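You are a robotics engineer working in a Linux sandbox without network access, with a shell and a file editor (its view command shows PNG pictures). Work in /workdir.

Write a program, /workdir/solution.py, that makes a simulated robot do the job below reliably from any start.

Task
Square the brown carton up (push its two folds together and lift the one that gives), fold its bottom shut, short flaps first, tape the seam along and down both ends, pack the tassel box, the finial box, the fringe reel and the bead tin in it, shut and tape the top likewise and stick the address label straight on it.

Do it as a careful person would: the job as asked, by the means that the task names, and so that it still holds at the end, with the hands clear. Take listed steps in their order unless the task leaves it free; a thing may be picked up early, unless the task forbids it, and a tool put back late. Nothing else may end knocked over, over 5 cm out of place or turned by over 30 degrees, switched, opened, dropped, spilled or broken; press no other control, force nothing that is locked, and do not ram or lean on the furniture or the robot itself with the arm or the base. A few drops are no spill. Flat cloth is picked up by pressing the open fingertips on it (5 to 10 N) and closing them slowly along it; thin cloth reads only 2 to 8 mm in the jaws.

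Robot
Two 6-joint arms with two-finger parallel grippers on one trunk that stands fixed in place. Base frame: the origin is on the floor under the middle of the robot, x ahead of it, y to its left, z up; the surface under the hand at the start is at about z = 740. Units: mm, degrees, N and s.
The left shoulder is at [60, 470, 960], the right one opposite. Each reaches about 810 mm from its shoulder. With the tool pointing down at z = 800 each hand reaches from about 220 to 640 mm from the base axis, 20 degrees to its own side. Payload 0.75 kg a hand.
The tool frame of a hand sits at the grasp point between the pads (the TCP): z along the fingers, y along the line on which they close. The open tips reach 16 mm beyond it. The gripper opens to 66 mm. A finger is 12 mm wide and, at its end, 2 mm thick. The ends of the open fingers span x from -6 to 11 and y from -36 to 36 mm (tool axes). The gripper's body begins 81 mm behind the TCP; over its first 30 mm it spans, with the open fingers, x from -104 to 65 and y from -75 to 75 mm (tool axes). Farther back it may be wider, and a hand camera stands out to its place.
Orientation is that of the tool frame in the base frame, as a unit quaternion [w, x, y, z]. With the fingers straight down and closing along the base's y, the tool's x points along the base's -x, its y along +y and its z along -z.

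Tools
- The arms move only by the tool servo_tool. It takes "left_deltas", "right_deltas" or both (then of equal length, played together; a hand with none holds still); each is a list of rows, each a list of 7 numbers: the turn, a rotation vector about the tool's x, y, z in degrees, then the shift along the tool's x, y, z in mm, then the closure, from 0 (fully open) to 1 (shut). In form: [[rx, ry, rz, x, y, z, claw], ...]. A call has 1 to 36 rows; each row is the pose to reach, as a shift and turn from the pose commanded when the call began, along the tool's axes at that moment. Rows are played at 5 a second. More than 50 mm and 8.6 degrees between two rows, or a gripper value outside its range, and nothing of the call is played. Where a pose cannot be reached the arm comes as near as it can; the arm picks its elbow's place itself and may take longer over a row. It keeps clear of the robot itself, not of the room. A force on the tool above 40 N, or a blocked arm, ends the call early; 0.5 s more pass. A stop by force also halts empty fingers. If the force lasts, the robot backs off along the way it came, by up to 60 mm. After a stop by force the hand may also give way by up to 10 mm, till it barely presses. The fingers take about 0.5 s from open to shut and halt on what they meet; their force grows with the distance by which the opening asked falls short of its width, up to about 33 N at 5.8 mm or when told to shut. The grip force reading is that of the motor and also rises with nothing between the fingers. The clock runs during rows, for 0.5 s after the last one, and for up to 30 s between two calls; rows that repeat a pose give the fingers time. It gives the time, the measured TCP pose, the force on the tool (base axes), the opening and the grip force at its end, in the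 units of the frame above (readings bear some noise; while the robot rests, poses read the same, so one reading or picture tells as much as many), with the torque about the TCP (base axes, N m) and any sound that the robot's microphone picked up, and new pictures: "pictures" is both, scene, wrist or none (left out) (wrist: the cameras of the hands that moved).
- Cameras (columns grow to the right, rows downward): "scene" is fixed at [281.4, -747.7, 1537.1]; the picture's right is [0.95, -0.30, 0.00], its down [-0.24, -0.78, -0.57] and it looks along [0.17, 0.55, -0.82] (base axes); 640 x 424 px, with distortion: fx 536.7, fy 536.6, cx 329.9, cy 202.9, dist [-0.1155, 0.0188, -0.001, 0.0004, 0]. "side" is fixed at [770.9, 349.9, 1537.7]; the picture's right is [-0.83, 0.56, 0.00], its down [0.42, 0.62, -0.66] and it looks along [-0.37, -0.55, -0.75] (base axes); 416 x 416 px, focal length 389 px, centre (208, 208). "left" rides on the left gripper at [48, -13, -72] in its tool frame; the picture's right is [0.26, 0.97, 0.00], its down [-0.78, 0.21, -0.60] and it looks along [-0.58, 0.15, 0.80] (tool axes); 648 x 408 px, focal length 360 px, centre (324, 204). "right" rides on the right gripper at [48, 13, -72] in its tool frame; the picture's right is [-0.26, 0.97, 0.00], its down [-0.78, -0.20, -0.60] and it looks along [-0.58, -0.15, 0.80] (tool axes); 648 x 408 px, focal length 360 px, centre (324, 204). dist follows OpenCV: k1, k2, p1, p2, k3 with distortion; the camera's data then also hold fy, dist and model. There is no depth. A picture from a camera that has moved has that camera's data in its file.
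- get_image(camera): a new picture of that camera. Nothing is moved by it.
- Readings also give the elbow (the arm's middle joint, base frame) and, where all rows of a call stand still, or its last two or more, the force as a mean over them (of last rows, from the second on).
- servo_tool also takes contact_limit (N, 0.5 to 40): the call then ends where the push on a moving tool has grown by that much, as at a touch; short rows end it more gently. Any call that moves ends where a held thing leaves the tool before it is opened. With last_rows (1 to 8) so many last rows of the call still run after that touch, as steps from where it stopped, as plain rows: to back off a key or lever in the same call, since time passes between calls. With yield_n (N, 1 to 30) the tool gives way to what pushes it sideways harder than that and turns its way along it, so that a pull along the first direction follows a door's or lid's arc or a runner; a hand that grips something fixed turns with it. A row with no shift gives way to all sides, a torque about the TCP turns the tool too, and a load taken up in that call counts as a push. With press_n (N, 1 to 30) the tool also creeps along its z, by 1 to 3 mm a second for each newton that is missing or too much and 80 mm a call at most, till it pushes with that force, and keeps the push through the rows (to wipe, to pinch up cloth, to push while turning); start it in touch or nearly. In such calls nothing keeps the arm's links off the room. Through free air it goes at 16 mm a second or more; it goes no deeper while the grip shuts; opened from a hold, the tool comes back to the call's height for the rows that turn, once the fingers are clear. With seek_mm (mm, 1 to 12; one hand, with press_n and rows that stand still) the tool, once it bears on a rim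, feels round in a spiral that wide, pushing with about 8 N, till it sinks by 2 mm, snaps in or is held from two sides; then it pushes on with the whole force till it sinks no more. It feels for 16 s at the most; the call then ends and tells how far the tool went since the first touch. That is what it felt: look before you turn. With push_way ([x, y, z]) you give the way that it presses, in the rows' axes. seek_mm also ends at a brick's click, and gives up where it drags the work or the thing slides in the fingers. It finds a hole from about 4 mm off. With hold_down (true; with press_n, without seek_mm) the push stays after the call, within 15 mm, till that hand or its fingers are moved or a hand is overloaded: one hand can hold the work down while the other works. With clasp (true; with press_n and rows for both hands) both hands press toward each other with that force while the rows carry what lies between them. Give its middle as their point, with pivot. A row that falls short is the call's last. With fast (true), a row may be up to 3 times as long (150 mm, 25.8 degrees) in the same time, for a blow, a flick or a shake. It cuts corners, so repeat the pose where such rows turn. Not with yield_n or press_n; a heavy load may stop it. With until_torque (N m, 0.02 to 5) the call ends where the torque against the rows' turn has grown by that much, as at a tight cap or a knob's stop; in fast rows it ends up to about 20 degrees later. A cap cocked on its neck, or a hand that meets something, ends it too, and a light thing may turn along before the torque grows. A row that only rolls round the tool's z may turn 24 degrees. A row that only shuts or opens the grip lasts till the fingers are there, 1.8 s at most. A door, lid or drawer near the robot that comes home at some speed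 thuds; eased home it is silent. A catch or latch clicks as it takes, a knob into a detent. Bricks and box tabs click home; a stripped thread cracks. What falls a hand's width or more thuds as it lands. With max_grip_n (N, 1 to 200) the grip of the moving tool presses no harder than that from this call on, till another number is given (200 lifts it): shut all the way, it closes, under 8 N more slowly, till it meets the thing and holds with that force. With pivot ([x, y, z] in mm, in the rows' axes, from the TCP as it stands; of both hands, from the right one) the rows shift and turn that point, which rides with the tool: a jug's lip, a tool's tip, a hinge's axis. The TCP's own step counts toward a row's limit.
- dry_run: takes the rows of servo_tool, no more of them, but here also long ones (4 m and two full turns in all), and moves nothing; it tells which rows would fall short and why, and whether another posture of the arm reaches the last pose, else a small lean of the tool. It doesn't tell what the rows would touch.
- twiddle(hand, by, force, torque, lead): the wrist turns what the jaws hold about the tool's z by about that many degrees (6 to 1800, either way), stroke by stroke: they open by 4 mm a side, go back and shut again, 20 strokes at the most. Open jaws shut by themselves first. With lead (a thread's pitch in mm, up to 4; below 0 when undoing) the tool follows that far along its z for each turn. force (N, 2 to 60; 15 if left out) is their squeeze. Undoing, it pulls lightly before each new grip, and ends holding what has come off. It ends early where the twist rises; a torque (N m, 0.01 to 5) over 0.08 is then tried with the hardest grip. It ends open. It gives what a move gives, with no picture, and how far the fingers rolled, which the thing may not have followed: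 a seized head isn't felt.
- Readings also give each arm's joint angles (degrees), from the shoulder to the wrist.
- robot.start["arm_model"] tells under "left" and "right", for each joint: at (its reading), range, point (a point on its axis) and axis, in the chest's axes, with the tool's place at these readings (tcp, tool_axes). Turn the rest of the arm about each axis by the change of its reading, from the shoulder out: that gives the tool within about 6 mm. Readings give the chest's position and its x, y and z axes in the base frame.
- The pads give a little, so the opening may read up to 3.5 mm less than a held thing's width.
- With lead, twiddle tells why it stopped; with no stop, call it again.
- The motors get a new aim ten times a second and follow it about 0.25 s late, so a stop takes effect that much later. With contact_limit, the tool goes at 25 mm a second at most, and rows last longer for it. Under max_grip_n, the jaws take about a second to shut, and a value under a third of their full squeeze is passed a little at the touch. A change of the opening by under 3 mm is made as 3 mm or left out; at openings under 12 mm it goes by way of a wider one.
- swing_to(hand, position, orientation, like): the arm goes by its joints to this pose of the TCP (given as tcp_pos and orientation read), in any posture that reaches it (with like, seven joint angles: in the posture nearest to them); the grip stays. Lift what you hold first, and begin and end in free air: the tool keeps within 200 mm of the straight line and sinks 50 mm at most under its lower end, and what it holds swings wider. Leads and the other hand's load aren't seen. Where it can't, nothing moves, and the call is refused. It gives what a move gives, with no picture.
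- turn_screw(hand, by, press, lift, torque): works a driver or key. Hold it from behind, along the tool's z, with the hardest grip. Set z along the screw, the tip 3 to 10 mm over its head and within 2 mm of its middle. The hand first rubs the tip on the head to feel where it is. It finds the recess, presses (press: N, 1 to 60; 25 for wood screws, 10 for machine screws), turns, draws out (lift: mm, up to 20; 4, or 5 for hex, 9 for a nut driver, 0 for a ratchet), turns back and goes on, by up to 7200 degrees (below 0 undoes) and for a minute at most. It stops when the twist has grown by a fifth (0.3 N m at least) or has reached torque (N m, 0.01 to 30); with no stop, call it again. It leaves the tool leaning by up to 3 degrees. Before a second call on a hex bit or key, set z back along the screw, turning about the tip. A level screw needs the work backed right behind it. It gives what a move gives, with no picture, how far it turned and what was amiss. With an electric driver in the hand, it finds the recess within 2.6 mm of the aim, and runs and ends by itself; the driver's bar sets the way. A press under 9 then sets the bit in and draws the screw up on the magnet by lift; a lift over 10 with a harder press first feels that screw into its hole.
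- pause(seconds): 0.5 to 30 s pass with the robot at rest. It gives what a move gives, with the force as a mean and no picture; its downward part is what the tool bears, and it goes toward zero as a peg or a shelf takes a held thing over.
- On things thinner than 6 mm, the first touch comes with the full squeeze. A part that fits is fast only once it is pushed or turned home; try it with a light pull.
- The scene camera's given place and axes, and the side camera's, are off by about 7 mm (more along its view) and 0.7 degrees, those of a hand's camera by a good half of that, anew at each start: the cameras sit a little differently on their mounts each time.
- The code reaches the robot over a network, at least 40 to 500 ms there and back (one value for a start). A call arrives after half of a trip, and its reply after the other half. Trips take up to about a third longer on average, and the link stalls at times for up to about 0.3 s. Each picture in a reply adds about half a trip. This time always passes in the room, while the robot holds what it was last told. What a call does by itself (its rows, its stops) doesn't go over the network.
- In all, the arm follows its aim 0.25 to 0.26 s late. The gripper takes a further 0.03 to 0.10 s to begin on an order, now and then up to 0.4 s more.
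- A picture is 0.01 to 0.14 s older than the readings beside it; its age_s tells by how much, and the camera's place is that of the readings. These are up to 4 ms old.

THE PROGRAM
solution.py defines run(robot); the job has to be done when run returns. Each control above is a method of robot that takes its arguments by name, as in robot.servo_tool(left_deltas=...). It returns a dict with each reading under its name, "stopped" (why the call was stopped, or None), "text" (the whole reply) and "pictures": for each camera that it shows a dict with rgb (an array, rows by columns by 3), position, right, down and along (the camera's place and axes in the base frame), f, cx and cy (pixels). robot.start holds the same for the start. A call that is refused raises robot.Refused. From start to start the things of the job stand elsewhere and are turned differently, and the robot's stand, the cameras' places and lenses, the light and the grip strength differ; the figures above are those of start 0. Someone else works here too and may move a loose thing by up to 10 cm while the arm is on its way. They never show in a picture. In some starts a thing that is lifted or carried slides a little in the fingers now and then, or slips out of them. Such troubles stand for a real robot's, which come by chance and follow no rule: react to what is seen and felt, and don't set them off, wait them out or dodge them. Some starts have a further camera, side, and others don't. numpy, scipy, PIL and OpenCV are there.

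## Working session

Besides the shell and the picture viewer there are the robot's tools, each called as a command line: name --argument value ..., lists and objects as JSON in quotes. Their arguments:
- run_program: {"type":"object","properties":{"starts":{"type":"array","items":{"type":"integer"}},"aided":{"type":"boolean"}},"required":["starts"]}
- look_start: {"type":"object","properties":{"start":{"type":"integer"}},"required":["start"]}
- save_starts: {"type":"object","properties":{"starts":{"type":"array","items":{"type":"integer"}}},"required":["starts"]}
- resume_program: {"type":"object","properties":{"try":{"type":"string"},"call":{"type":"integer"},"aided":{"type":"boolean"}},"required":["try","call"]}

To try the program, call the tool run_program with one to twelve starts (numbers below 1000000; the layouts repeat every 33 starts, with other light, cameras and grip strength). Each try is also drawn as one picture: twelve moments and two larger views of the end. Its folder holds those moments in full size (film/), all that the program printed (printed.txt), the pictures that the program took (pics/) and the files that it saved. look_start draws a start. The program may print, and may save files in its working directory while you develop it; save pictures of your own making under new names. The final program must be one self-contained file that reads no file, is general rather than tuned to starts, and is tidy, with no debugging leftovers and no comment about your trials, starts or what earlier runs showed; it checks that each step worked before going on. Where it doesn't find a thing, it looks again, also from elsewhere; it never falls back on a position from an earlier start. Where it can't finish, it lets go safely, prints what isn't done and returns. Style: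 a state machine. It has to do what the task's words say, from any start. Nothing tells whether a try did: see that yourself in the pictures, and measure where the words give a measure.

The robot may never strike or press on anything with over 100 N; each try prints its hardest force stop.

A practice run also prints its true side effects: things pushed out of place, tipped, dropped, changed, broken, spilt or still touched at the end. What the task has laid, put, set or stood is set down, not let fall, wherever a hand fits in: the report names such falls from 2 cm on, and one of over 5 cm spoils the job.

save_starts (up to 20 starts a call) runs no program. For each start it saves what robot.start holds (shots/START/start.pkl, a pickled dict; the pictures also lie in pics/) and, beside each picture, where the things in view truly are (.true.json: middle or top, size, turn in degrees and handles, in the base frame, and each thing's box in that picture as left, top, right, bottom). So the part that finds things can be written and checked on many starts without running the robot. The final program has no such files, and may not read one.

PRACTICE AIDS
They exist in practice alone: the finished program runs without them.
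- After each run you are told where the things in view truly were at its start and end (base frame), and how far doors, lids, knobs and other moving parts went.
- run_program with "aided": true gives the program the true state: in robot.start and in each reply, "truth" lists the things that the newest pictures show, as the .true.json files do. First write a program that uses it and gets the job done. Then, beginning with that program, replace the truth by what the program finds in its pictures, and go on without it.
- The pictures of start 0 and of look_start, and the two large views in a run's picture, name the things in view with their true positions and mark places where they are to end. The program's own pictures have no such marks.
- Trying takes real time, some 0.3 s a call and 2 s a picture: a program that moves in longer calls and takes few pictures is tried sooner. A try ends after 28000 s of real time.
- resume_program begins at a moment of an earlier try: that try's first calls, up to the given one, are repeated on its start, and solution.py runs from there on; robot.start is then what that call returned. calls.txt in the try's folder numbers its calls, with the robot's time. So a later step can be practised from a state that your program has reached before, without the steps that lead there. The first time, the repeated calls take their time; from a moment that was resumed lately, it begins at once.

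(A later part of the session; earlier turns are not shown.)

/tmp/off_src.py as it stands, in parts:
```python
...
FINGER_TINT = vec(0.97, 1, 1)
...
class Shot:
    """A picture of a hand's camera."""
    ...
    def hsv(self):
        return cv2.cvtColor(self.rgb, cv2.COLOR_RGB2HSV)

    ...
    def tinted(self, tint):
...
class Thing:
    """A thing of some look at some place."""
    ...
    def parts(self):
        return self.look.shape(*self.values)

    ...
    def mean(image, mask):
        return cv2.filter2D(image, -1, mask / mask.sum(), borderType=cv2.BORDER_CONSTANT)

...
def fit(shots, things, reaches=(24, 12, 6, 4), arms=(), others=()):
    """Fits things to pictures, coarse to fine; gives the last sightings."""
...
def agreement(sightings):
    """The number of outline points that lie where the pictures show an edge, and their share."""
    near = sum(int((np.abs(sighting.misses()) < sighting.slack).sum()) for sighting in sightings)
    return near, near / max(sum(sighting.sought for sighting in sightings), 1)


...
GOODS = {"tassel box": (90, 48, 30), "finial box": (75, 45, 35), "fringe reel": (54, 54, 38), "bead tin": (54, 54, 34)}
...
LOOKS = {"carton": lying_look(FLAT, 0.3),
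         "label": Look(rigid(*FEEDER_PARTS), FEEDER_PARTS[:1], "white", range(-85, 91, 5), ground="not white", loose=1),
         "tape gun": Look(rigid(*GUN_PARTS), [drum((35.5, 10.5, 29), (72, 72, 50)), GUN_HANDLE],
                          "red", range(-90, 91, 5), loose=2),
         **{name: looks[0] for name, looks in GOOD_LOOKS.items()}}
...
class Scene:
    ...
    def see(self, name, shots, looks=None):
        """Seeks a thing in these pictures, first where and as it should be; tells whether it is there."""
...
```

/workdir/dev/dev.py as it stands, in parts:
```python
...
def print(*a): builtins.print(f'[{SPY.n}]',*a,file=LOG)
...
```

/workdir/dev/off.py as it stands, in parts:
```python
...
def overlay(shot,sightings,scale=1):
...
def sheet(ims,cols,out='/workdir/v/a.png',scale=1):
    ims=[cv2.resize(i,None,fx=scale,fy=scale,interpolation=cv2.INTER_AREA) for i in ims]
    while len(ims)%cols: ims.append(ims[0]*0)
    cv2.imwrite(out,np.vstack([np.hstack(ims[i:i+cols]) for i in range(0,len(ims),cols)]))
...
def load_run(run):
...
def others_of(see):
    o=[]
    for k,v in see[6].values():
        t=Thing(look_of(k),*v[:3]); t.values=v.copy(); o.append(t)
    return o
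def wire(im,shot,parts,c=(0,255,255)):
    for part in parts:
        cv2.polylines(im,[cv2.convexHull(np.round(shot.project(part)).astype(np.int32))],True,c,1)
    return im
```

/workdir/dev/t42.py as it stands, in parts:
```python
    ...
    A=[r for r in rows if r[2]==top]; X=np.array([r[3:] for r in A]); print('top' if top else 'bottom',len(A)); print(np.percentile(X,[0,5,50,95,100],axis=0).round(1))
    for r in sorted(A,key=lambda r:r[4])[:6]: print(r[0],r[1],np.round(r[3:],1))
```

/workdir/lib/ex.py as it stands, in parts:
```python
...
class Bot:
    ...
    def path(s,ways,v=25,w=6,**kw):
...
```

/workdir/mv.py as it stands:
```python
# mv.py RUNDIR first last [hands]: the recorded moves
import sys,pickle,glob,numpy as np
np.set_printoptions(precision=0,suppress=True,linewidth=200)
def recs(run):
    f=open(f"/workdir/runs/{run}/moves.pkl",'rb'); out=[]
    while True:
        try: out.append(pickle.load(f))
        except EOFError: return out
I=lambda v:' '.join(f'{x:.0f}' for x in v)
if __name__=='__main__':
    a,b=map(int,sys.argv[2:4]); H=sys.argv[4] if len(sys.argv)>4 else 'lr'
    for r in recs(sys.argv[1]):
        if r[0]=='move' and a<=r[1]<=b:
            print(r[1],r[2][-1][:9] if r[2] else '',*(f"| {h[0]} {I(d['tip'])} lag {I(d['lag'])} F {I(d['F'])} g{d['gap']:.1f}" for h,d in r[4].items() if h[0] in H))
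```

```bash
cd /workdir && sed -i "s/key=lambda r:r\[4\])\[:6\]/key=lambda r:r[3])[:4]+sorted(A,key=lambda r:-r[3])[:4]/" dev/t42.py && python3 dev/t42.py '09[2-8]_*' '10[024]_*' | tail -9; python3 - <<'E'
import sys; sys.path.insert(0,'/workdir')
from mv import *
for r in recs('104_start266'):
    if r[0]=='move' and r[1] in (161,313,314,315,316): print(r[1],r[3] if len(str(r[3]))<600 else str(r[3])[:600],{k:(v.round(1) if hasattr(v,'round') else v) for k,v in r[4]['right'].items()}); print('   left',r[4]['left']['tip'],r[4]['left']['lag'],r[4]['left']['F'])
E
sed -n '/^31[0-9] /p' runs/104_start266/calls.txt
```

```text
 [1049.   36.    8. 1039.   21.    2.   23.   23.]]
098_start211 164 [1033.   36.    7. 1036.   21.    2.   23.   23.]
092_start151 292 [1035.   -6.   -1. 1027.   -2.   -7.   22.   22.]
093_start165 339 [1036.   -4.   -3. 1027.   -3.   -7.   22.   22.]
096_start207 335 [1036.   -4.    2. 1028.   -2.   -6.   22.   22.]
095_start190 322 [1049.    8.    6. 1039.   -1.   -8.   22.   22.]
094_start173 310 [1048.    6.    8. 1036.   -4.   -6.   22.   22.]
095_start189 321 [1046.    5.    6. 1036.   -3.   -8.   22.   22.]
096_start198 324 [1045.    4.    6. 1038.   -1.   -6.   22.   22.]
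161 1587 {'tip': array([ 296.,  -45., 1120.]), 'goal': array([ 71.,   2.,  83., -26.,  65.,  27.]), 'lag': array([-1.,  1., -2.]), 'turn': array([-0.,  0.,  0.]), 'F': array([ -2., -11.,  -9.]), 'push': array([0., 0., 0.]), 'gap': 21.7, 'q': array([ 71.,   2.,  83., -26.,  65.,  27.])}
   left [384. -69. 936.] [2. 0. 2.] [ 1. -2. 20.]
313 1581 {'tip': array([ 411., -157., 1037.]), 'goal': array([ 44.,  -4., 106.,  -8.,  40.,   1.]), 'lag': array([-0., -4., -4.]), 'turn': array([-0.,  0.,  0.]), 'F': array([8., 5., 2.]), 'push': array([ -0.,   0., -10.]), 'gap': 21.7, 'q': array([ 44.,  -4., 106.,  -8.,  40.,  -0.])}
   left [ 349. -112.  850.] [10.  7. -1.] [ 1.  3. 20.]
314 578 {'tip': array([ 410., -157., 1037.]), 'goal': array([ 44.,  -4., 106.,  -8.,  40.,   1.]), 'lag': array([-1., -4., -3.]), 'turn': array([-0.,  0.,  0.]), 'F': array([7., 5., 2.]), 'push': array([ -0.,   0., -10.]), 'gap': 21.7, 'q': array([ 44.,  -4., 106.,  -8.,  40.,  -0.])}
   left [380. -63. 853.] [2. 1. 2.] [ 1. -2.  4.]
315 1587 {'tip': array([ 296.,  -45., 1034.]), 'goal': array([ 71.,   3.,  99., -31.,  50.,  36.]), 'lag': array([0., 0., 0.]), 'turn': array([0., 0., 0.]), 'F': array([0., 2., 1.]), 'push': array([0., 0., 0.]), 'gap': 0.0, 'q': array([ 71.,   3.,  99., -31.,  50.,  36.])}
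   left [382. -62. 854.] [0. 0. 0.] [-1.  2.  2.]
316 2074 {'tip': array([ 296.,  -45., 1034.]), 'goal': array([ 71.,   3.,  99., -31.,  50.,  36.]), 'lag': array([0., 0., 0.]), 'turn': array([0., 0., 0.]), 'F': array([0., 2., 1.]), 'push': array([0., 0., 0.]), 'gap': 0.0, 'q': array([ 71.,   3.,  99., -31.,  50.,  36.])}
   left [384. -46. 861.] [ 0.  2. -6.] [  9. -12.  -4.]
310 705.4 s servo_tool
311 707.8 s servo_tool
312 710.2 s servo_tool
313 715.2 s servo_tool
314 718.3 s servo_tool
315 724.3 s servo_tool
316 725.3 s servo_tool
317 727.3 s servo_tool
318 728.1 s swing_to
319 729.3 s servo_tool
```

```bash
cd /workdir && cat > dev/t43.py <<'E'
exec(open('/workdir/dev/off.py').read())
ims=[]
for run,call in (('098_start215',43),('098_start215',45),('102_start233',216),('098_start211',315)):
    L,S=load_run(run); see=next(s for s in S if s[1]==call and s[2] in GOODS); s=L[see[3][0]]
    t=Thing(LOOKS[see[2]],*see[5][:3]); oth=others_of(see); sg=fit([s],[t],(30,15,8,4),others=oth); print(run,call,see[2],agreement(sg),t.values)
    im=wire(overlay(s,sg),s,Thing(LOOKS[see[2]],*see[5][:3]).parts()); m=np.zeros_like(im)
    m[s.tinted('table')]=(120,120,0); m[s.tinted('white')]=(255,255,255); m[s.tinted('yellow')]=(0,255,255); m[s.tinted('white')&s.tinted('table')]=(255,0,255)
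    ims+=[im,m]
sheet(ims,2,scale=0.85)
E
python3 dev/t43.py
```

```text
098_start215 43 finial box (18, np.float64(0.75)) [471.8 178.5  99.9]
098_start215 45 finial box (0, 0.0) [470.5 177.7  99.6]
102_start233 216 finial box (0, np.float64(0.0)) [423.9 190.1 -45.5]
098_start211 315 fringe reel (0, np.float64(0.0)) [539.6 188.2 -30. ]
```

View /workdir/v/a.png

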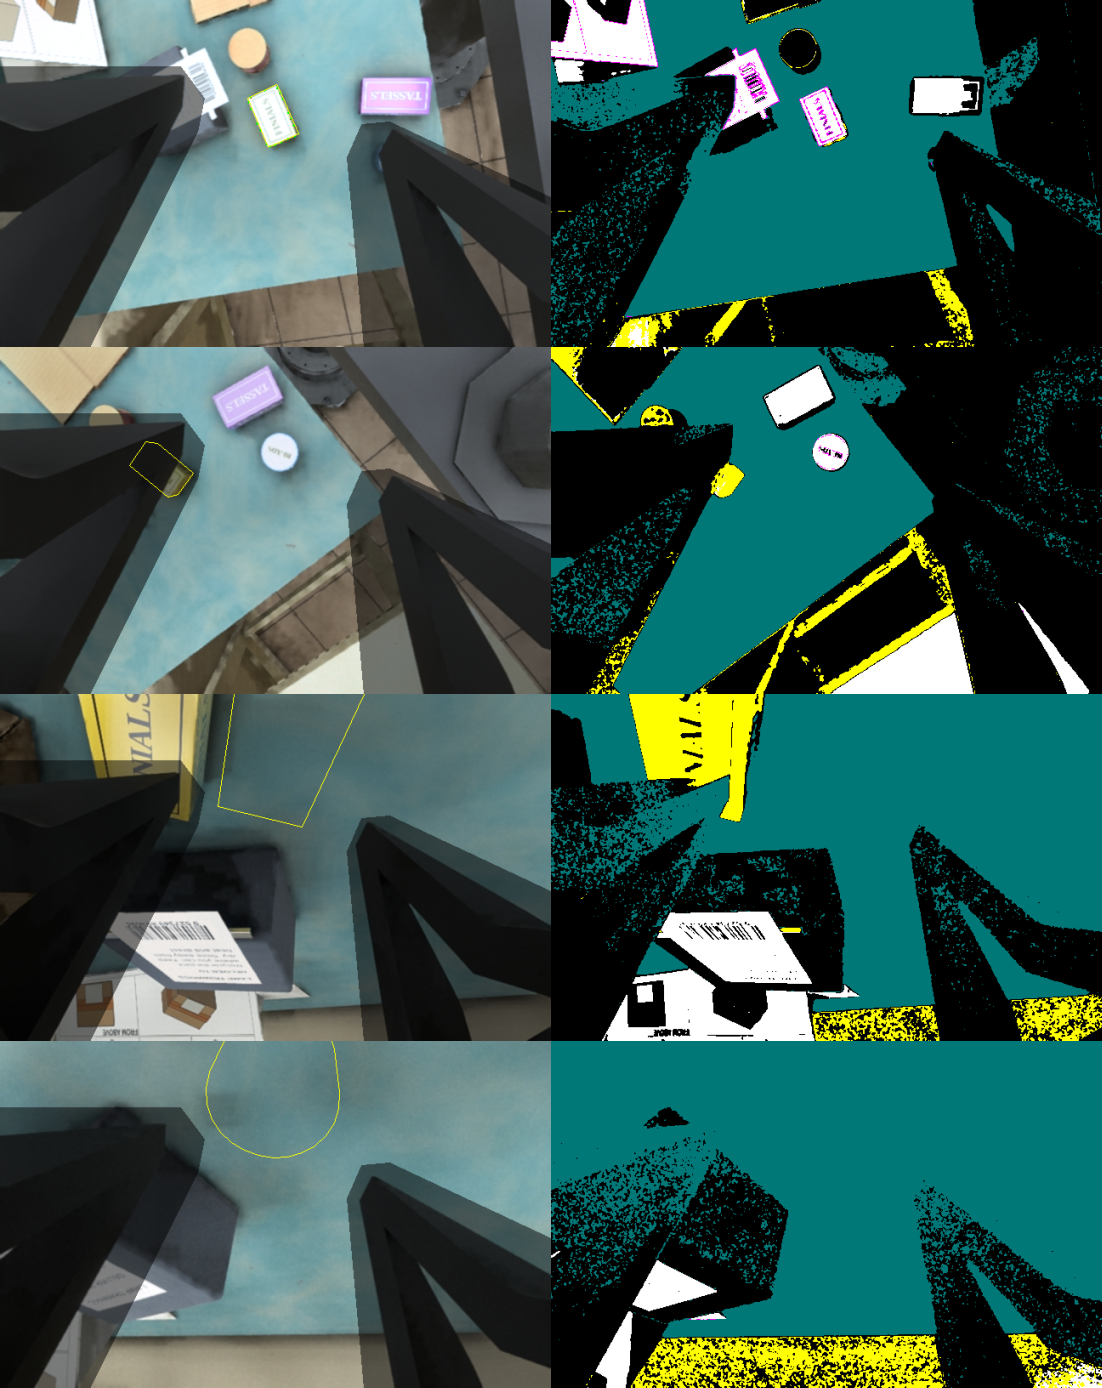

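```bash
cd /workdir && cat > dev/t44.py <<'E'
# the finial box's fit under several ways of treating burnt-out pixels
exec(open('/workdir/dev/off.py').read())
cv2.setNumThreads(1)
def paint(s,k):
    cast=np.median([g/g.mean() for g in s.arm.greys],axis=0); x=s.raw*np.float32(FINGER_TINT/cast)
    s.__dict__.pop('hsv',None); s.__dict__['rgb']=np.clip(x,k*s.raw-(k-1),1) if k else np.minimum(x,1); return cast
_t=Shot.tinted
def tinted(s,t):
    if t=='dull table': return _t(s,'table')&~_t(s,'white')
    if t=='dull2': return _t(s,'table')&~(_t(s,'white')&(s.hsv[...,1]<0.15))
    return _t(s,t)
Shot.tinted=tinted
V=((0,'table'),(3,'table'),(2,'table'),(1.5,'table'),(3,'dull table'),(3,'dull2')); W=[]
for d in sorted(sum((glob.glob(f'/workdir/runs/{p}') for p in sys.argv[1:]),[])):
    run=d.split('/')[-1]; L,S=load_run(run)
    for see in S:
        if see[2]!='finial box' or see[5] is None: continue
        shots=[L[n] for n in see[3]]; oth=others_of(see); look=LOOKS[see[2]]; w=[]
        for k,g in V:
            cast=[paint(s,k) for s in shots][0]; look.ground=g
            t=Thing(look,*see[5][:3]); near,share=agreement(fit(shots,[t],(30,15,8,4),others=oth)); w.append(share*min(near/20,1))
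        W.append(w)
        if max(w)>0.6 and min(w)<0.85: print(run,see[1],cast*100,np.array(w)*100,flush=True)
W=np.array(W); W=W[W.max(1)>0.6]; print(len(W),W.mean(0)*100,(W<0.85).sum(0),(W<0.6).sum(0))
E
nohup python3 dev/t44.py '104_*' '098_*' '102_*' '100_*' > /tmp/t44a.txt 2>&1 &
cd /workdir; nohup python3 dev/t44.py '09[2-6]_*' > /tmp/t44b.txt 2>&1 &
```

```text
(no output)
```

run_program --starts '[267,268,269,270,271,272,273,274,275,276,277,278]'

```text
start 267: the program ran to its end; ended at 976 s after 370 calls; force stops 0; side effects: none; picture: runs/105_start267/film.png
truly, at the start (base frame, mm): brown carton middle [386.0, -198.0, 742.0], turned -74.0 degrees; tassel box middle [387.0, 140.0, 755.0], turned 95.0 degrees; brown carton inside top [343.0, -211.0, 828.0], turned -74.0 degrees; finial box middle [305.0, 8.0, 757.0], turned -101.0 degrees; fringe reel middle [281.0, 139.0, 759.0], turned 21.0 degrees; bead tin middle [426.0, 30.0, 757.0], turned 106.0 degrees; address label middle [524.0, 100.0, 815.0], turned -82.0 degrees; brown carton back wall middle [434.0, -361.0, 752.0], turned to 178.0 degrees (shut 90.0, open 0.0); brown carton left wall middle [376.0, -164.0, 749.0], turned to 2.0 degrees (shut 90.0, open 0.0); brown carton back bottom flap middle [344.0, -388.0, 752.0], turned to 0.0 degrees (shut 90.0, open 0.0); brown carton back top flap middle [524.0, -335.0, 752.0], turned to 0.0 degrees (shut 90.0, open 0.0); brown carton front bottom flap middle [296.0, -225.0, 742.0], turned to 0.0 degrees (shut 90.0, open 0.0); brown carton front top flap middle [476.0, -172.0, 742.0], turned to 0.0 degrees (shut 90.0, open 0.0); brown carton left bottom flap middle [290.0, -190.0, 749.0], turned to 0.0 degrees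 (shut 90.0, open 0.0); brown carton left top flap middle [462.0, -139.0, 749.0], turned to 0.0 degrees (shut 90.0, open 0.0); label feeder middle [550.0, 103.0, 777.0], turned -82.0 degrees
truly, at the end (base frame, mm): brown carton middle [458.0, -100.0, 792.0], turned -44.0 degrees; tassel box middle [429.0, -133.0, 762.0], turned 132.0 degrees; brown carton inside top [399.0, -163.0, 748.0], turned -44.0 degrees; finial box middle [373.0, -189.0, 763.0], turned -44.0 degrees; bead tin middle [367.0, -188.0, 797.0], turned 95.0 degrees; address label middle [418.0, -123.0, 845.0], turned -134.0 degrees; brown carton right top flap middle [454.0, -215.0, 839.0], turned to 90.1 degrees (shut 90.0, open 0.0); brown carton back top flap middle [364.0, -191.0, 843.0], turned to 90.3 degrees (shut 90.0, open 0.0); brown carton back wall middle [335.0, -222.0, 792.0], turned to 88.2 degrees (shut 90.0, open 0.0); brown carton right wall middle [485.0, -246.0, 792.0], turned to 91.8 degrees (shut 90.0, open 0.0); red tape gun middle [493.0, -643.0, 769.0], turned -4.0 degrees; brown carton front top flap middle [429.0, -132.0, 843.0], turned to 90.3 degrees (shut 90.0, open 0.0); label feeder middle [550.0, 103.0, 777.0], turned -82.0 degrees; brown carton right bottom flap middle [454.0, -215.0, 745.0], turned to 89.7 degrees (shut 90.0, open 0.0); brown carton left top flap middle [338.0, -108.0, 837.0], turned to 92.4 degrees (shut 90.0, open 0.0); brown carton back bottom flap middle [364.0, -191.0, 742.0], turned to 90.0 degrees (shut 90.0, open 0.0)
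truly, parts that move: brown carton back wall turns from 90 (shut) to 0 (open) degrees: 178 at the start, 45 to 178 on the way, 88.2 at the end; brown carton left wall turns from 90 (shut) to 0 (open) degrees: 2 at the start, 2 to 135 on the way, 91.8 at the end; brown carton back bottom flap turns from 90 (shut) to 0 (open) degrees: 0 at the start, 0 to 90.3 on the way, 90 at the end; brown carton back top flap turns from 90 (shut) to 0 (open) degrees: 0 at the start, -3.1 to 90.3 on the way, 90.3 at the end; brown carton front bottom flap turns from 90 (shut) to 0 (open) degrees: 0 at the start, 0 to 90.3 on the way, 90 at the end; brown carton front top flap turns from 90 (shut) to 0 (open) degrees: 0 at the start, -0.3 to 90.3 on the way, 90.3 at the end; brown carton left bottom flap turns from 90 (shut) to 0 (open) degrees: 0 at the start, 0 to 167.6 on the way, 89.7 at the end; brown carton left top flap turns from 90 (shut) to 0 (open) degrees: 0 at the start, 0 to 167.6 on the way, 92.4 at the end

start 268: the program ran to its end; ended at 895 s after 399 calls; force stops 0; side effects: none; picture: runs/105_start268/film.png
truly, at the start (base frame, mm): brown carton middle [484.0, -269.0, 742.0], turned -79.0 degrees; tassel box middle [321.0, -124.0, 755.0], turned -1.0 degrees; brown carton inside top [440.0, -277.0, 828.0], turned -79.0 degrees; finial box middle [307.0, 62.0, 757.0], turned 97.0 degrees; fringe reel middle [505.0, 170.0, 759.0], turned -1.0 degrees; bead tin middle [411.0, 60.0, 757.0], turned 74.0 degrees; address label middle [515.0, 11.0, 815.0], turned -87.0 degrees; brown carton left bottom flap middle [389.0, -251.0, 749.0], turned to 0.0 degrees (shut 90.0, open 0.0); brown carton front bottom flap middle [391.0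, -286.0, 742.0], turned to 0.0 degrees (shut 90.0, open 0.0); brown carton left wall middle [477.0, -235.0, 749.0], turned to 2.0 degrees (shut 90.0, open 0.0); brown carton back bottom flap middle [422.0, -453.0, 752.0], turned to 0.0 degrees (shut 90.0, open 0.0); label feeder middle [541.0, 13.0, 777.0], turned -87.0 degrees; brown carton right bottom flap middle [433.0, -487.0, 745.0], turned to -0.0 degrees (shut 90.0, open 0.0); brown carton back wall middle [515.0, -436.0, 752.0], turned to 178.0 degrees (shut 90.0, open 0.0); brown carton left top flap middle [566.0, -218.0, 749.0], turned to 0.0 degrees (shut 90.0, open 0.0); brown carton right wall middle [521.0, -471.0, 745.0], turned to 2.0 degrees (shut 90.0, open 0.0)
truly, at the end (base frame, mm): brown carton middle [451.0, -91.0, 792.0], turned -46.0 degrees; tassel box middle [415.0, -126.0, 762.0], turned 133.0 degrees; brown carton inside top [389.0, -152.0, 748.0], turned -46.0 degrees; finial box middle [361.0, -180.0, 763.0], turned 136.0 degrees; fringe reel middle [421.0, -121.0, 796.0], turned -18.0 degrees; bead tin middle [359.0, -180.0, 797.0], turned 45.0 degrees; address label middle [412.0, -113.0, 845.0], turned -135.0 degrees; brown carton right top flap middle [443.0, -206.0, 839.0], turned to 90.0 degrees (shut 90.0, open 0.0); brown carton back top flap middle [355.0, -179.0, 843.0], turned to 90.2 degrees (shut 90.0, open 0.0); brown carton right wall middle [473.0, -237.0, 792.0], turned to 91.4 degrees (shut 90.0, open 0.0); brown carton back wall middle [324.0, -209.0, 792.0], turned to 88.6 degrees (shut 90.0, open 0.0); brown carton front top flap middle [420.0, -121.0, 843.0], turned to 90.3 degrees (shut 90.0, open 0.0); brown carton left top flap middle [332.0, -95.0, 838.0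], turned to 91.1 degrees (shut 90.0, open 0.0); red tape gun middle [530.0, -670.0, 769.0], turned 25.0 degrees; brown carton back bottom flap middle [355.0, -179.0, 742.0], turned to 90.0 degrees (shut 90.0, open 0.0); pale spindle middle [460.0, 754.0, 791.0], turned -90.0 degrees
truly, parts that move: brown carton left bottom flap turns from 90 (shut) to 0 (open) degrees: 0 at the start, 0 to 167.2 on the way, 89.7 at the end; brown carton front bottom flap turns from 90 (shut) to 0 (open) degrees: 0 at the start, 0 to 90.3 on the way, 90 at the end; brown carton left wall turns from 90 (shut) to 0 (open) degrees: 2 at the start, 2 to 135 on the way, 91.4 at the end; brown carton back bottom flap turns from 90 (shut) to 0 (open) degrees: 0 at the start, 0 to 90.3 on the way, 90 at the end; brown carton right bottom flap turns from 90 (shut) to 0 (open) degrees: -0 at the start, -0 to 159.2 on the way, 89.7 at the end; brown carton back wall turns from 90 (shut) to 0 (open) degrees: 178 at the start, 45 to 178 on the way, 88.6 at the end; brown carton left top flap turns from 90 (shut) to 0 (open) degrees: 0 at the start, 0 to 167.3 on the way, 91.1 at the end; brown carton right wall turns from 90 (shut) to 0 (open) degrees: 2 at the start, 2 to 135 on the way, 91.4 at the end

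start 269: the program ran to its end; ended at 1006 s after 439 calls; force stops 0; side effects: none; picture: runs/105_start269/film.png
truly, at the start (base frame, mm): brown carton middle [485.0, -165.0, 742.0], turned -90.0 degrees; tassel box middle [337.0, 8.0, 755.0], turned 41.0 degrees; brown carton inside top [440.0, -165.0, 828.0], turned -90.0 degrees; finial box middle [376.0, 153.0, 757.0], turned -154.0 degrees; fringe reel middle [458.0, 59.0, 759.0], turned 89.0 degrees; bead tin middle [528.0, 212.0, 757.0], turned 35.0 degrees; address label middle [590.0, 80.0, 815.0], turned -90.0 degrees; brown carton left bottom flap middle [395.0, -130.0, 749.0], turned to 0.0 degrees (shut 90.0, open 0.0); brown carton front bottom flap middle [391.0, -165.0, 742.0], turned to 0.0 degrees (shut 90.0, open 0.0); brown carton left wall middle [485.0, -130.0, 749.0], turned to 2.0 degrees (shut 90.0, open 0.0); brown carton back bottom flap middle [391.0, -335.0, 752.0], turned to 0.0 degrees (shut 90.0, open 0.0); brown carton back wall middle [485.0, -335.0, 752.0], turned to 178.0 degrees (shut 90.0, open 0.0); brown carton left top flap middle [575.0, -130.0, 749.0], turned to 0.0 degrees (shut 90.0, open 0.0); brown carton front top flap middle [579.0, -165.0, 742.0], turned to 0.0 degrees (shut 90.0, open 0.0); brown carton right bottom flap middle [395.0, -370.0, 745.0], turned to -0.0 degrees (shut 90.0, open 0.0); brown carton right wall middle [485.0, -370.0, 745.0], turned to 2.0 degrees (shut 90.0, open 0.0)
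truly, at the end (base frame, mm): brown carton middle [449.0, -93.0, 792.0], turned -44.0 degrees; tassel box middle [417.0, -127.0, 762.0], turned 134.0 degrees; brown carton inside top [389.0, -155.0, 748.0], turned -44.0 degrees; finial box middle [363.0, -184.0, 763.0], turned 137.0 degrees; fringe reel middle [421.0, -122.0, 796.0], turned 75.0 degrees; address label middle [407.0, -117.0, 845.0], turned -134.0 degrees; brown carton right top flap middle [444.0, -207.0, 839.0], turned to 90.0 degrees (shut 90.0, open 0.0); brown carton back top flap middle [355.0, -184.0, 843.0], turned to 90.3 degrees (shut 90.0, open 0.0); brown carton back wall middle [325.0, -215.0, 792.0], turned to 88.6 degrees (shut 90.0, open 0.0); brown carton right wall middle [475.0, -238.0, 792.0], turned to 91.4 degrees (shut 90.0, open 0.0); red tape gun middle [512.0, -588.0, 769.0], turned 5.0 degrees; brown carton front top flap middle [419.0, -124.0, 843.0], turned to 90.3 degrees (shut 90.0, open 0.0); brown carton left top flap middle [329.0, -100.0, 838.0], turned to 91.3 degrees (shut 90.0, open 0.0); brown carton back bottom flap middle [355.0, -184.0, 742.0], turned to 90.0 degrees (shut 90.0, open 0.0)
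truly, parts that move: brown carton left bottom flap turns from 90 (shut) to 0 (open) degrees: 0 at the start, 0 to 167.3 on the way, 89.7 at the end; brown carton front bottom flap turns from 90 (shut) to 0 (open) degrees: 0 at the start, 0 to 90.3 on the way, 90 at the end; brown carton left wall turns from 90 (shut) to 0 (open) degrees: 2 at the start, 2 to 135 on the way, 91.4 at the end; brown carton back bottom flap turns from 90 (shut) to 0 (open) degrees: 0 at the start, 0 to 90.3 on the way, 90 at the end; brown carton back wall turns from 90 (shut) to 0 (open) degrees: 178 at the start, 45 to 178 on the way, 88.6 at the end; brown carton left top flap turns from 90 (shut) to 0 (open) degrees: 0 at the start, 0 to 167.5 on the way, 91.3 at the end; brown carton front top flap turns from 90 (shut) to 0 (open) degrees: 0 at the start, 0 to 90.3 on the way, 90.3 at the end; brown carton right bottom flap turns from 90 (shut) to 0 (open) degrees: -0 at the start, -0 to 159.2 on the way, 89.7 at the end

start 270: the program ran to its end; ended at 879 s after 344 calls; force stops 0; side effects: none; picture: runs/105_start270/film.png
truly, at the start (base frame, mm): brown carton middle [408.0, -126.0, 742.0], turned -73.0 degrees; tassel box middle [350.0, 69.0, 755.0], turned -109.0 degrees; brown carton inside top [366.0, -140.0, 828.0], turned -73.0 degrees; finial box middle [370.0, 190.0, 757.0], turned -118.0 degrees; fringe reel middle [504.0, 56.0, 759.0], turned 79.0 degrees; bead tin middle [479.0, 147.0, 757.0], turned 157.0 degrees; address label middle [617.0, 152.0, 815.0], turned -56.0 degrees; brown carton back wall middle [459.0, -289.0, 752.0], turned to 178.0 degrees (shut 90.0, open 0.0); brown carton back bottom flap middle [369.0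, -316.0, 752.0], turned to 0.0 degrees (shut 90.0, open 0.0); brown carton front bottom flap middle [319.0, -154.0, 742.0], turned to 0.0 degrees (shut 90.0, open 0.0); brown carton left wall middle [398.0, -93.0, 749.0], turned to 2.0 degrees (shut 90.0, open 0.0); brown carton back top flap middle [548.0, -261.0, 752.0], turned to 0.0 degrees (shut 90.0, open 0.0); brown carton left bottom flap middle [312.0, -120.0, 749.0], turned to 0.0 degrees (shut 90.0, open 0.0); brown carton front top flap middle [498.0, -99.0, 742.0], turned to 0.0 degrees (shut 90.0, open 0.0); brown carton left top flap middle [484.0, -66.0, 749.0], turned to 0.0 degrees (shut 90.0, open 0.0); label feeder middle [638.0, 167.0, 777.0], turned -56.0 degrees
truly, at the end (base frame, mm): brown carton middle [460.0, -92.0, 792.0], turned -39.0 degrees; tassel box middle [429.0, -129.0, 762.0], turned -42.0 degrees; brown carton inside top [405.0, -159.0, 748.0], turned -39.0 degrees; finial box middle [380.0, -186.0, 763.0], turned -41.0 degrees; fringe reel middle [434.0, -123.0, 796.0], turned 93.0 degrees; bead tin middle [379.0, -184.0, 797.0], turned 162.0 degrees; address label middle [419.0, -118.0, 845.0], turned -129.0 degrees; brown carton back top flap middle [373.0, -189.0, 843.0], turned to 90.3 degrees (shut 90.0, open 0.0); brown carton right top flap middle [465.0, -206.0, 839.0], turned to 90.0 degrees (shut 90.0, open 0.0); brown carton back wall middle [346.0, -223.0, 792.0], turned to 88.3 degrees (shut 90.0, open 0.0); brown carton right wall middle [497.0, -235.0, 792.0], turned to 91.7 degrees (shut 90.0, open 0.0); brown carton front top flap middle [433.0, -125.0, 843.0], turned to 90.3 degrees (shut 90.0, open 0.0); red tape gun middle [592.0, -558.0, 769.0], turned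 -22.0 degrees; brown carton left top flap middle [342.0, -108.0, 838.0], turned to 92.2 degrees (shut 90.0, open 0.0); brown carton back bottom flap middle [373.0, -189.0, 742.0], turned to 90.0 degrees (shut 90.0, open 0.0); label feeder middle [638.0, 167.0, 777.0], turned -56.0 degrees
truly, parts that move: brown carton back wall turns from 90 (shut) to 0 (open) degrees: 178 at the start, 45 to 178 on the way, 88.3 at the end; brown carton back bottom flap turns from 90 (shut) to 0 (open) degrees: 0 at the start, 0 to 90.3 on the way, 90 at the end; brown carton front bottom flap turns from 90 (shut) to 0 (open) degrees: 0 at the start, 0 to 90.3 on the way, 90 at the end; brown carton left wall turns from 90 (shut) to 0 (open) degrees: 2 at the start, 2 to 135 on the way, 91.7 at the end; brown carton back top flap turns from 90 (shut) to 0 (open) degrees: 0 at the start, -3.8 to 90.3 on the way, 90.3 at the end; brown carton left bottom flap turns from 90 (shut) to 0 (open) degrees: 0 at the start, 0 to 167.8 on the way, 89.7 at the end; brown carton front top flap turns from 90 (shut) to 0 (open) degrees: 0 at the start, 0 to 90.3 on the way, 90.3 at the end; brown carton left top flap turns from 90 (shut) to 0 (open) degrees: 0 at the start, 0 to 168 on the way, 92.2 at the end

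start 271: the program ran to its end; ended at 811 s after 347 calls; force stops 0; side effects: none; picture: runs/105_start271/film.png
truly, at the start (base frame, mm): brown carton middle [461.0, -154.0, 742.0], turned -98.0 degrees; tassel box middle [345.0, 43.0, 755.0], turned 170.0 degrees; brown carton inside top [417.0, -148.0, 828.0], turned -98.0 degrees; finial box middle [318.0, 248.0, 757.0], turned 74.0 degrees; fringe reel middle [439.0, 51.0, 759.0], turned 179.0 degrees; bead tin middle [434.0, 250.0, 757.0], turned -46.0 degrees; address label middle [546.0, 135.0, 815.0], turned -65.0 degrees; brown carton left bottom flap middle [376.0, -107.0, 749.0], turned to 0.0 degrees (shut 90.0, open 0.0); label feeder middle [570.0, 146.0, 777.0], turned -65.0 degrees; brown carton front bottom flap middle [368.0, -141.0, 742.0], turned to 0.0 degrees (shut 90.0, open 0.0); brown carton back bottom flap middle [345.0, -310.0, 752.0], turned to 0.0 degrees (shut 90.0, open 0.0); brown carton left wall middle [465.0, -119.0, 749.0], turned to 2.0 degrees (shut 90.0, open 0.0); brown carton back wall middle [438.0, -322.0, 752.0], turned to 178.0 degrees (shut 90.0, open 0.0); brown carton left top flap middle [555.0, -131.0, 749.0], turned to 0.0 degrees (shut 90.0, open 0.0); brown carton front top flap middle [554.0, -167.0, 742.0], turned to 0.0 degrees (shut 90.0, open 0.0)
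truly, at the end (base frame, mm): brown carton middle [451.0, -98.0, 792.0], turned -46.0 degrees; tassel box middle [413.0, -135.0, 762.0], turned 133.0 degrees; brown carton inside top [389.0, -158.0, 748.0], turned -46.0 degrees; finial box middle [357.0, -187.0, 763.0], turned 131.0 degrees; fringe reel middle [419.0, -128.0, 796.0], turned 147.0 degrees; bead tin middle [361.0, -183.0, 797.0], turned -59.0 degrees; address label middle [410.0, -122.0, 845.0], turned -137.0 degrees; brown carton right top flap middle [443.0, -212.0, 839.0], turned to 90.0 degrees (shut 90.0, open 0.0); brown carton back top flap middle [355.0, -186.0, 843.0], turned to 90.3 degrees (shut 90.0, open 0.0); red tape gun middle [490.0, -526.0, 769.0], turned -4.0 degrees; brown carton back wall middle [324.0, -216.0, 792.0], turned to 88.8 degrees (shut 90.0, open 0.0); brown carton right wall middle [473.0, -244.0, 792.0], turned to 91.2 degrees (shut 90.0, open 0.0); brown carton front top flap middle [420.0, -128.0, 843.0], turned to 90.3 degrees (shut 90.0, open 0.0); label feeder middle [570.0, 146.0, 777.0], turned -65.0 degrees; brown carton left top flap middle [332.0, -101.0, 838.0], turned to 91.2 degrees (shut 90.0, open 0.0); brown carton back bottom flap middle [355.0, -186.0, 742.0], turned to 90.0 degrees (shut 90.0, open 0.0)
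truly, parts that move: brown carton left bottom flap turns from 90 (shut) to 0 (open) degrees: 0 at the start, 0 to 167.8 on the way, 89.7 at the end; brown carton front bottom flap turns from 90 (shut) to 0 (open) degrees: 0 at the start, 0 to 90.3 on the way, 90 at the end; brown carton back bottom flap turns from 90 (shut) to 0 (open) degrees: 0 at the start, 0 to 90.3 on the way, 90 at the end; brown carton left wall turns from 90 (shut) to 0 (open) degrees: 2 at the start, 2 to 135 on the way, 91.2 at the end; brown carton back wall turns from 90 (shut) to 0 (open) degrees: 178 at the start, 45 to 178 on the way, 88.8 at the end; brown carton left top flap turns from 90 (shut) to 0 (open) degrees: 0 at the start, 0 to 167.8 on the way, 91.2 at the end; brown carton front top flap turns from 90 (shut) to 0 (open) degrees: 0 at the start, 0 to 90.3 on the way, 90.3 at the end; brown carton back top flap turns from 90 (shut) to 0 (open) degrees: 0 at the start, -4.5 to 90.3 on the way, 90.3 at the end

start 272: the program ran to its end; ended at 848 s after 371 calls; force stops 0; side effects: none; picture: runs/105_start272/film.png
truly, at the start (base frame, mm): brown carton middle [492.0, -162.0, 742.0], turned -101.0 degrees; tassel box middle [447.0, 123.0, 755.0], turned -85.0 degrees; brown carton inside top [448.0, -154.0, 828.0], turned -101.0 degrees; finial box middle [339.0, 137.0, 757.0], turned 140.0 degrees; fringe reel middle [474.0, 19.0, 759.0], turned -69.0 degrees; bead tin middle [457.0, 229.0, 757.0], turned 92.0 degrees; address label middle [590.0, 80.0, 815.0], turned -90.0 degrees; brown carton left bottom flap middle [411.0, -110.0, 749.0], turned to 0.0 degrees (shut 90.0, open 0.0); brown carton front bottom flap middle [400.0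, -144.0, 742.0], turned to 0.0 degrees (shut 90.0, open 0.0); brown carton left wall middle [499.0, -128.0, 749.0], turned to 2.0 degrees (shut 90.0, open 0.0); brown carton back bottom flap middle [367.0, -311.0, 752.0], turned to 0.0 degrees (shut 90.0, open 0.0); brown carton back wall middle [459.0, -329.0, 752.0], turned to 178.0 degrees (shut 90.0, open 0.0); brown carton left top flap middle [587.0, -145.0, 749.0], turned to 0.0 degrees (shut 90.0, open 0.0); brown carton front top flap middle [584.0, -180.0, 742.0], turned to 0.0 degrees (shut 90.0, open 0.0); brown carton back top flap middle [552.0, -347.0, 752.0], turned to 0.0 degrees (shut 90.0, open 0.0); label feeder middle [616.0, 80.0, 777.0], turned -90.0 degrees
truly, at the end (base frame, mm): brown carton middle [446.0, -94.0, 792.0], turned -42.0 degrees; tassel box middle [418.0, -127.0, 762.0], turned -48.0 degrees; brown carton inside top [388.0, -158.0, 748.0], turned -42.0 degrees; finial box middle [364.0, -186.0, 763.0], turned 137.0 degrees; fringe reel middle [416.0, -122.0, 796.0], turned 6.0 degrees; bead tin middle [360.0, -184.0, 797.0], turned 76.0 degrees; address label middle [405.0, -120.0, 845.0], turned -133.0 degrees; brown carton right top flap middle [445.0, -209.0, 839.0], turned to 90.0 degrees (shut 90.0, open 0.0); brown carton back top flap middle [355.0, -188.0, 843.0], turned to 90.3 degrees (shut 90.0, open 0.0); brown carton back wall middle [326.0, -220.0, 792.0], turned to 88.6 degrees (shut 90.0, open 0.0); brown carton right wall middle [476.0, -239.0, 792.0], turned to 91.4 degrees (shut 90.0, open 0.0); red tape gun middle [513.0, -586.0, 769.0], turned 4.0 degrees; brown carton front top flap middle [417.0, -126.0, 843.0], turned to 90.3 degrees (shut 90.0,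 open 0.0); brown carton left top flap middle [327.0, -105.0, 838.0], turned to 91.4 degrees (shut 90.0, open 0.0); brown carton back bottom flap middle [355.0, -188.0, 742.0], turned to 90.0 degrees (shut 90.0, open 0.0)
truly, parts that move: brown carton left bottom flap turns from 90 (shut) to 0 (open) degrees: 0 at the start, 0 to 167.3 on the way, 89.7 at the end; brown carton front bottom flap turns from 90 (shut) to 0 (open) degrees: 0 at the start, 0 to 90.3 on the way, 90 at the end; brown carton left wall turns from 90 (shut) to 0 (open) degrees: 2 at the start, 2 to 135 on the way, 91.4 at the end; brown carton back bottom flap turns from 90 (shut) to 0 (open) degrees: 0 at the start, 0 to 90.3 on the way, 90 at the end; brown carton back wall turns from 90 (shut) to 0 (open) degrees: 178 at the start, 45 to 178 on the way, 88.6 at the end; brown carton left top flap turns from 90 (shut) to 0 (open) degrees: 0 at the start, 0 to 167.8 on the way, 91.4 at the end; brown carton front top flap turns from 90 (shut) to 0 (open) degrees: 0 at the start, 0 to 90.3 on the way, 90.3 at the end; brown carton back top flap turns from 90 (shut) to 0 (open) degrees: 0 at the start, -4.9 to 90.3 on the way, 90.3 at the end

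start 273: the program ran to its end; ended at 902 s after 400 calls; force stops 0; side effects: none; picture: runs/105_start273/film.png
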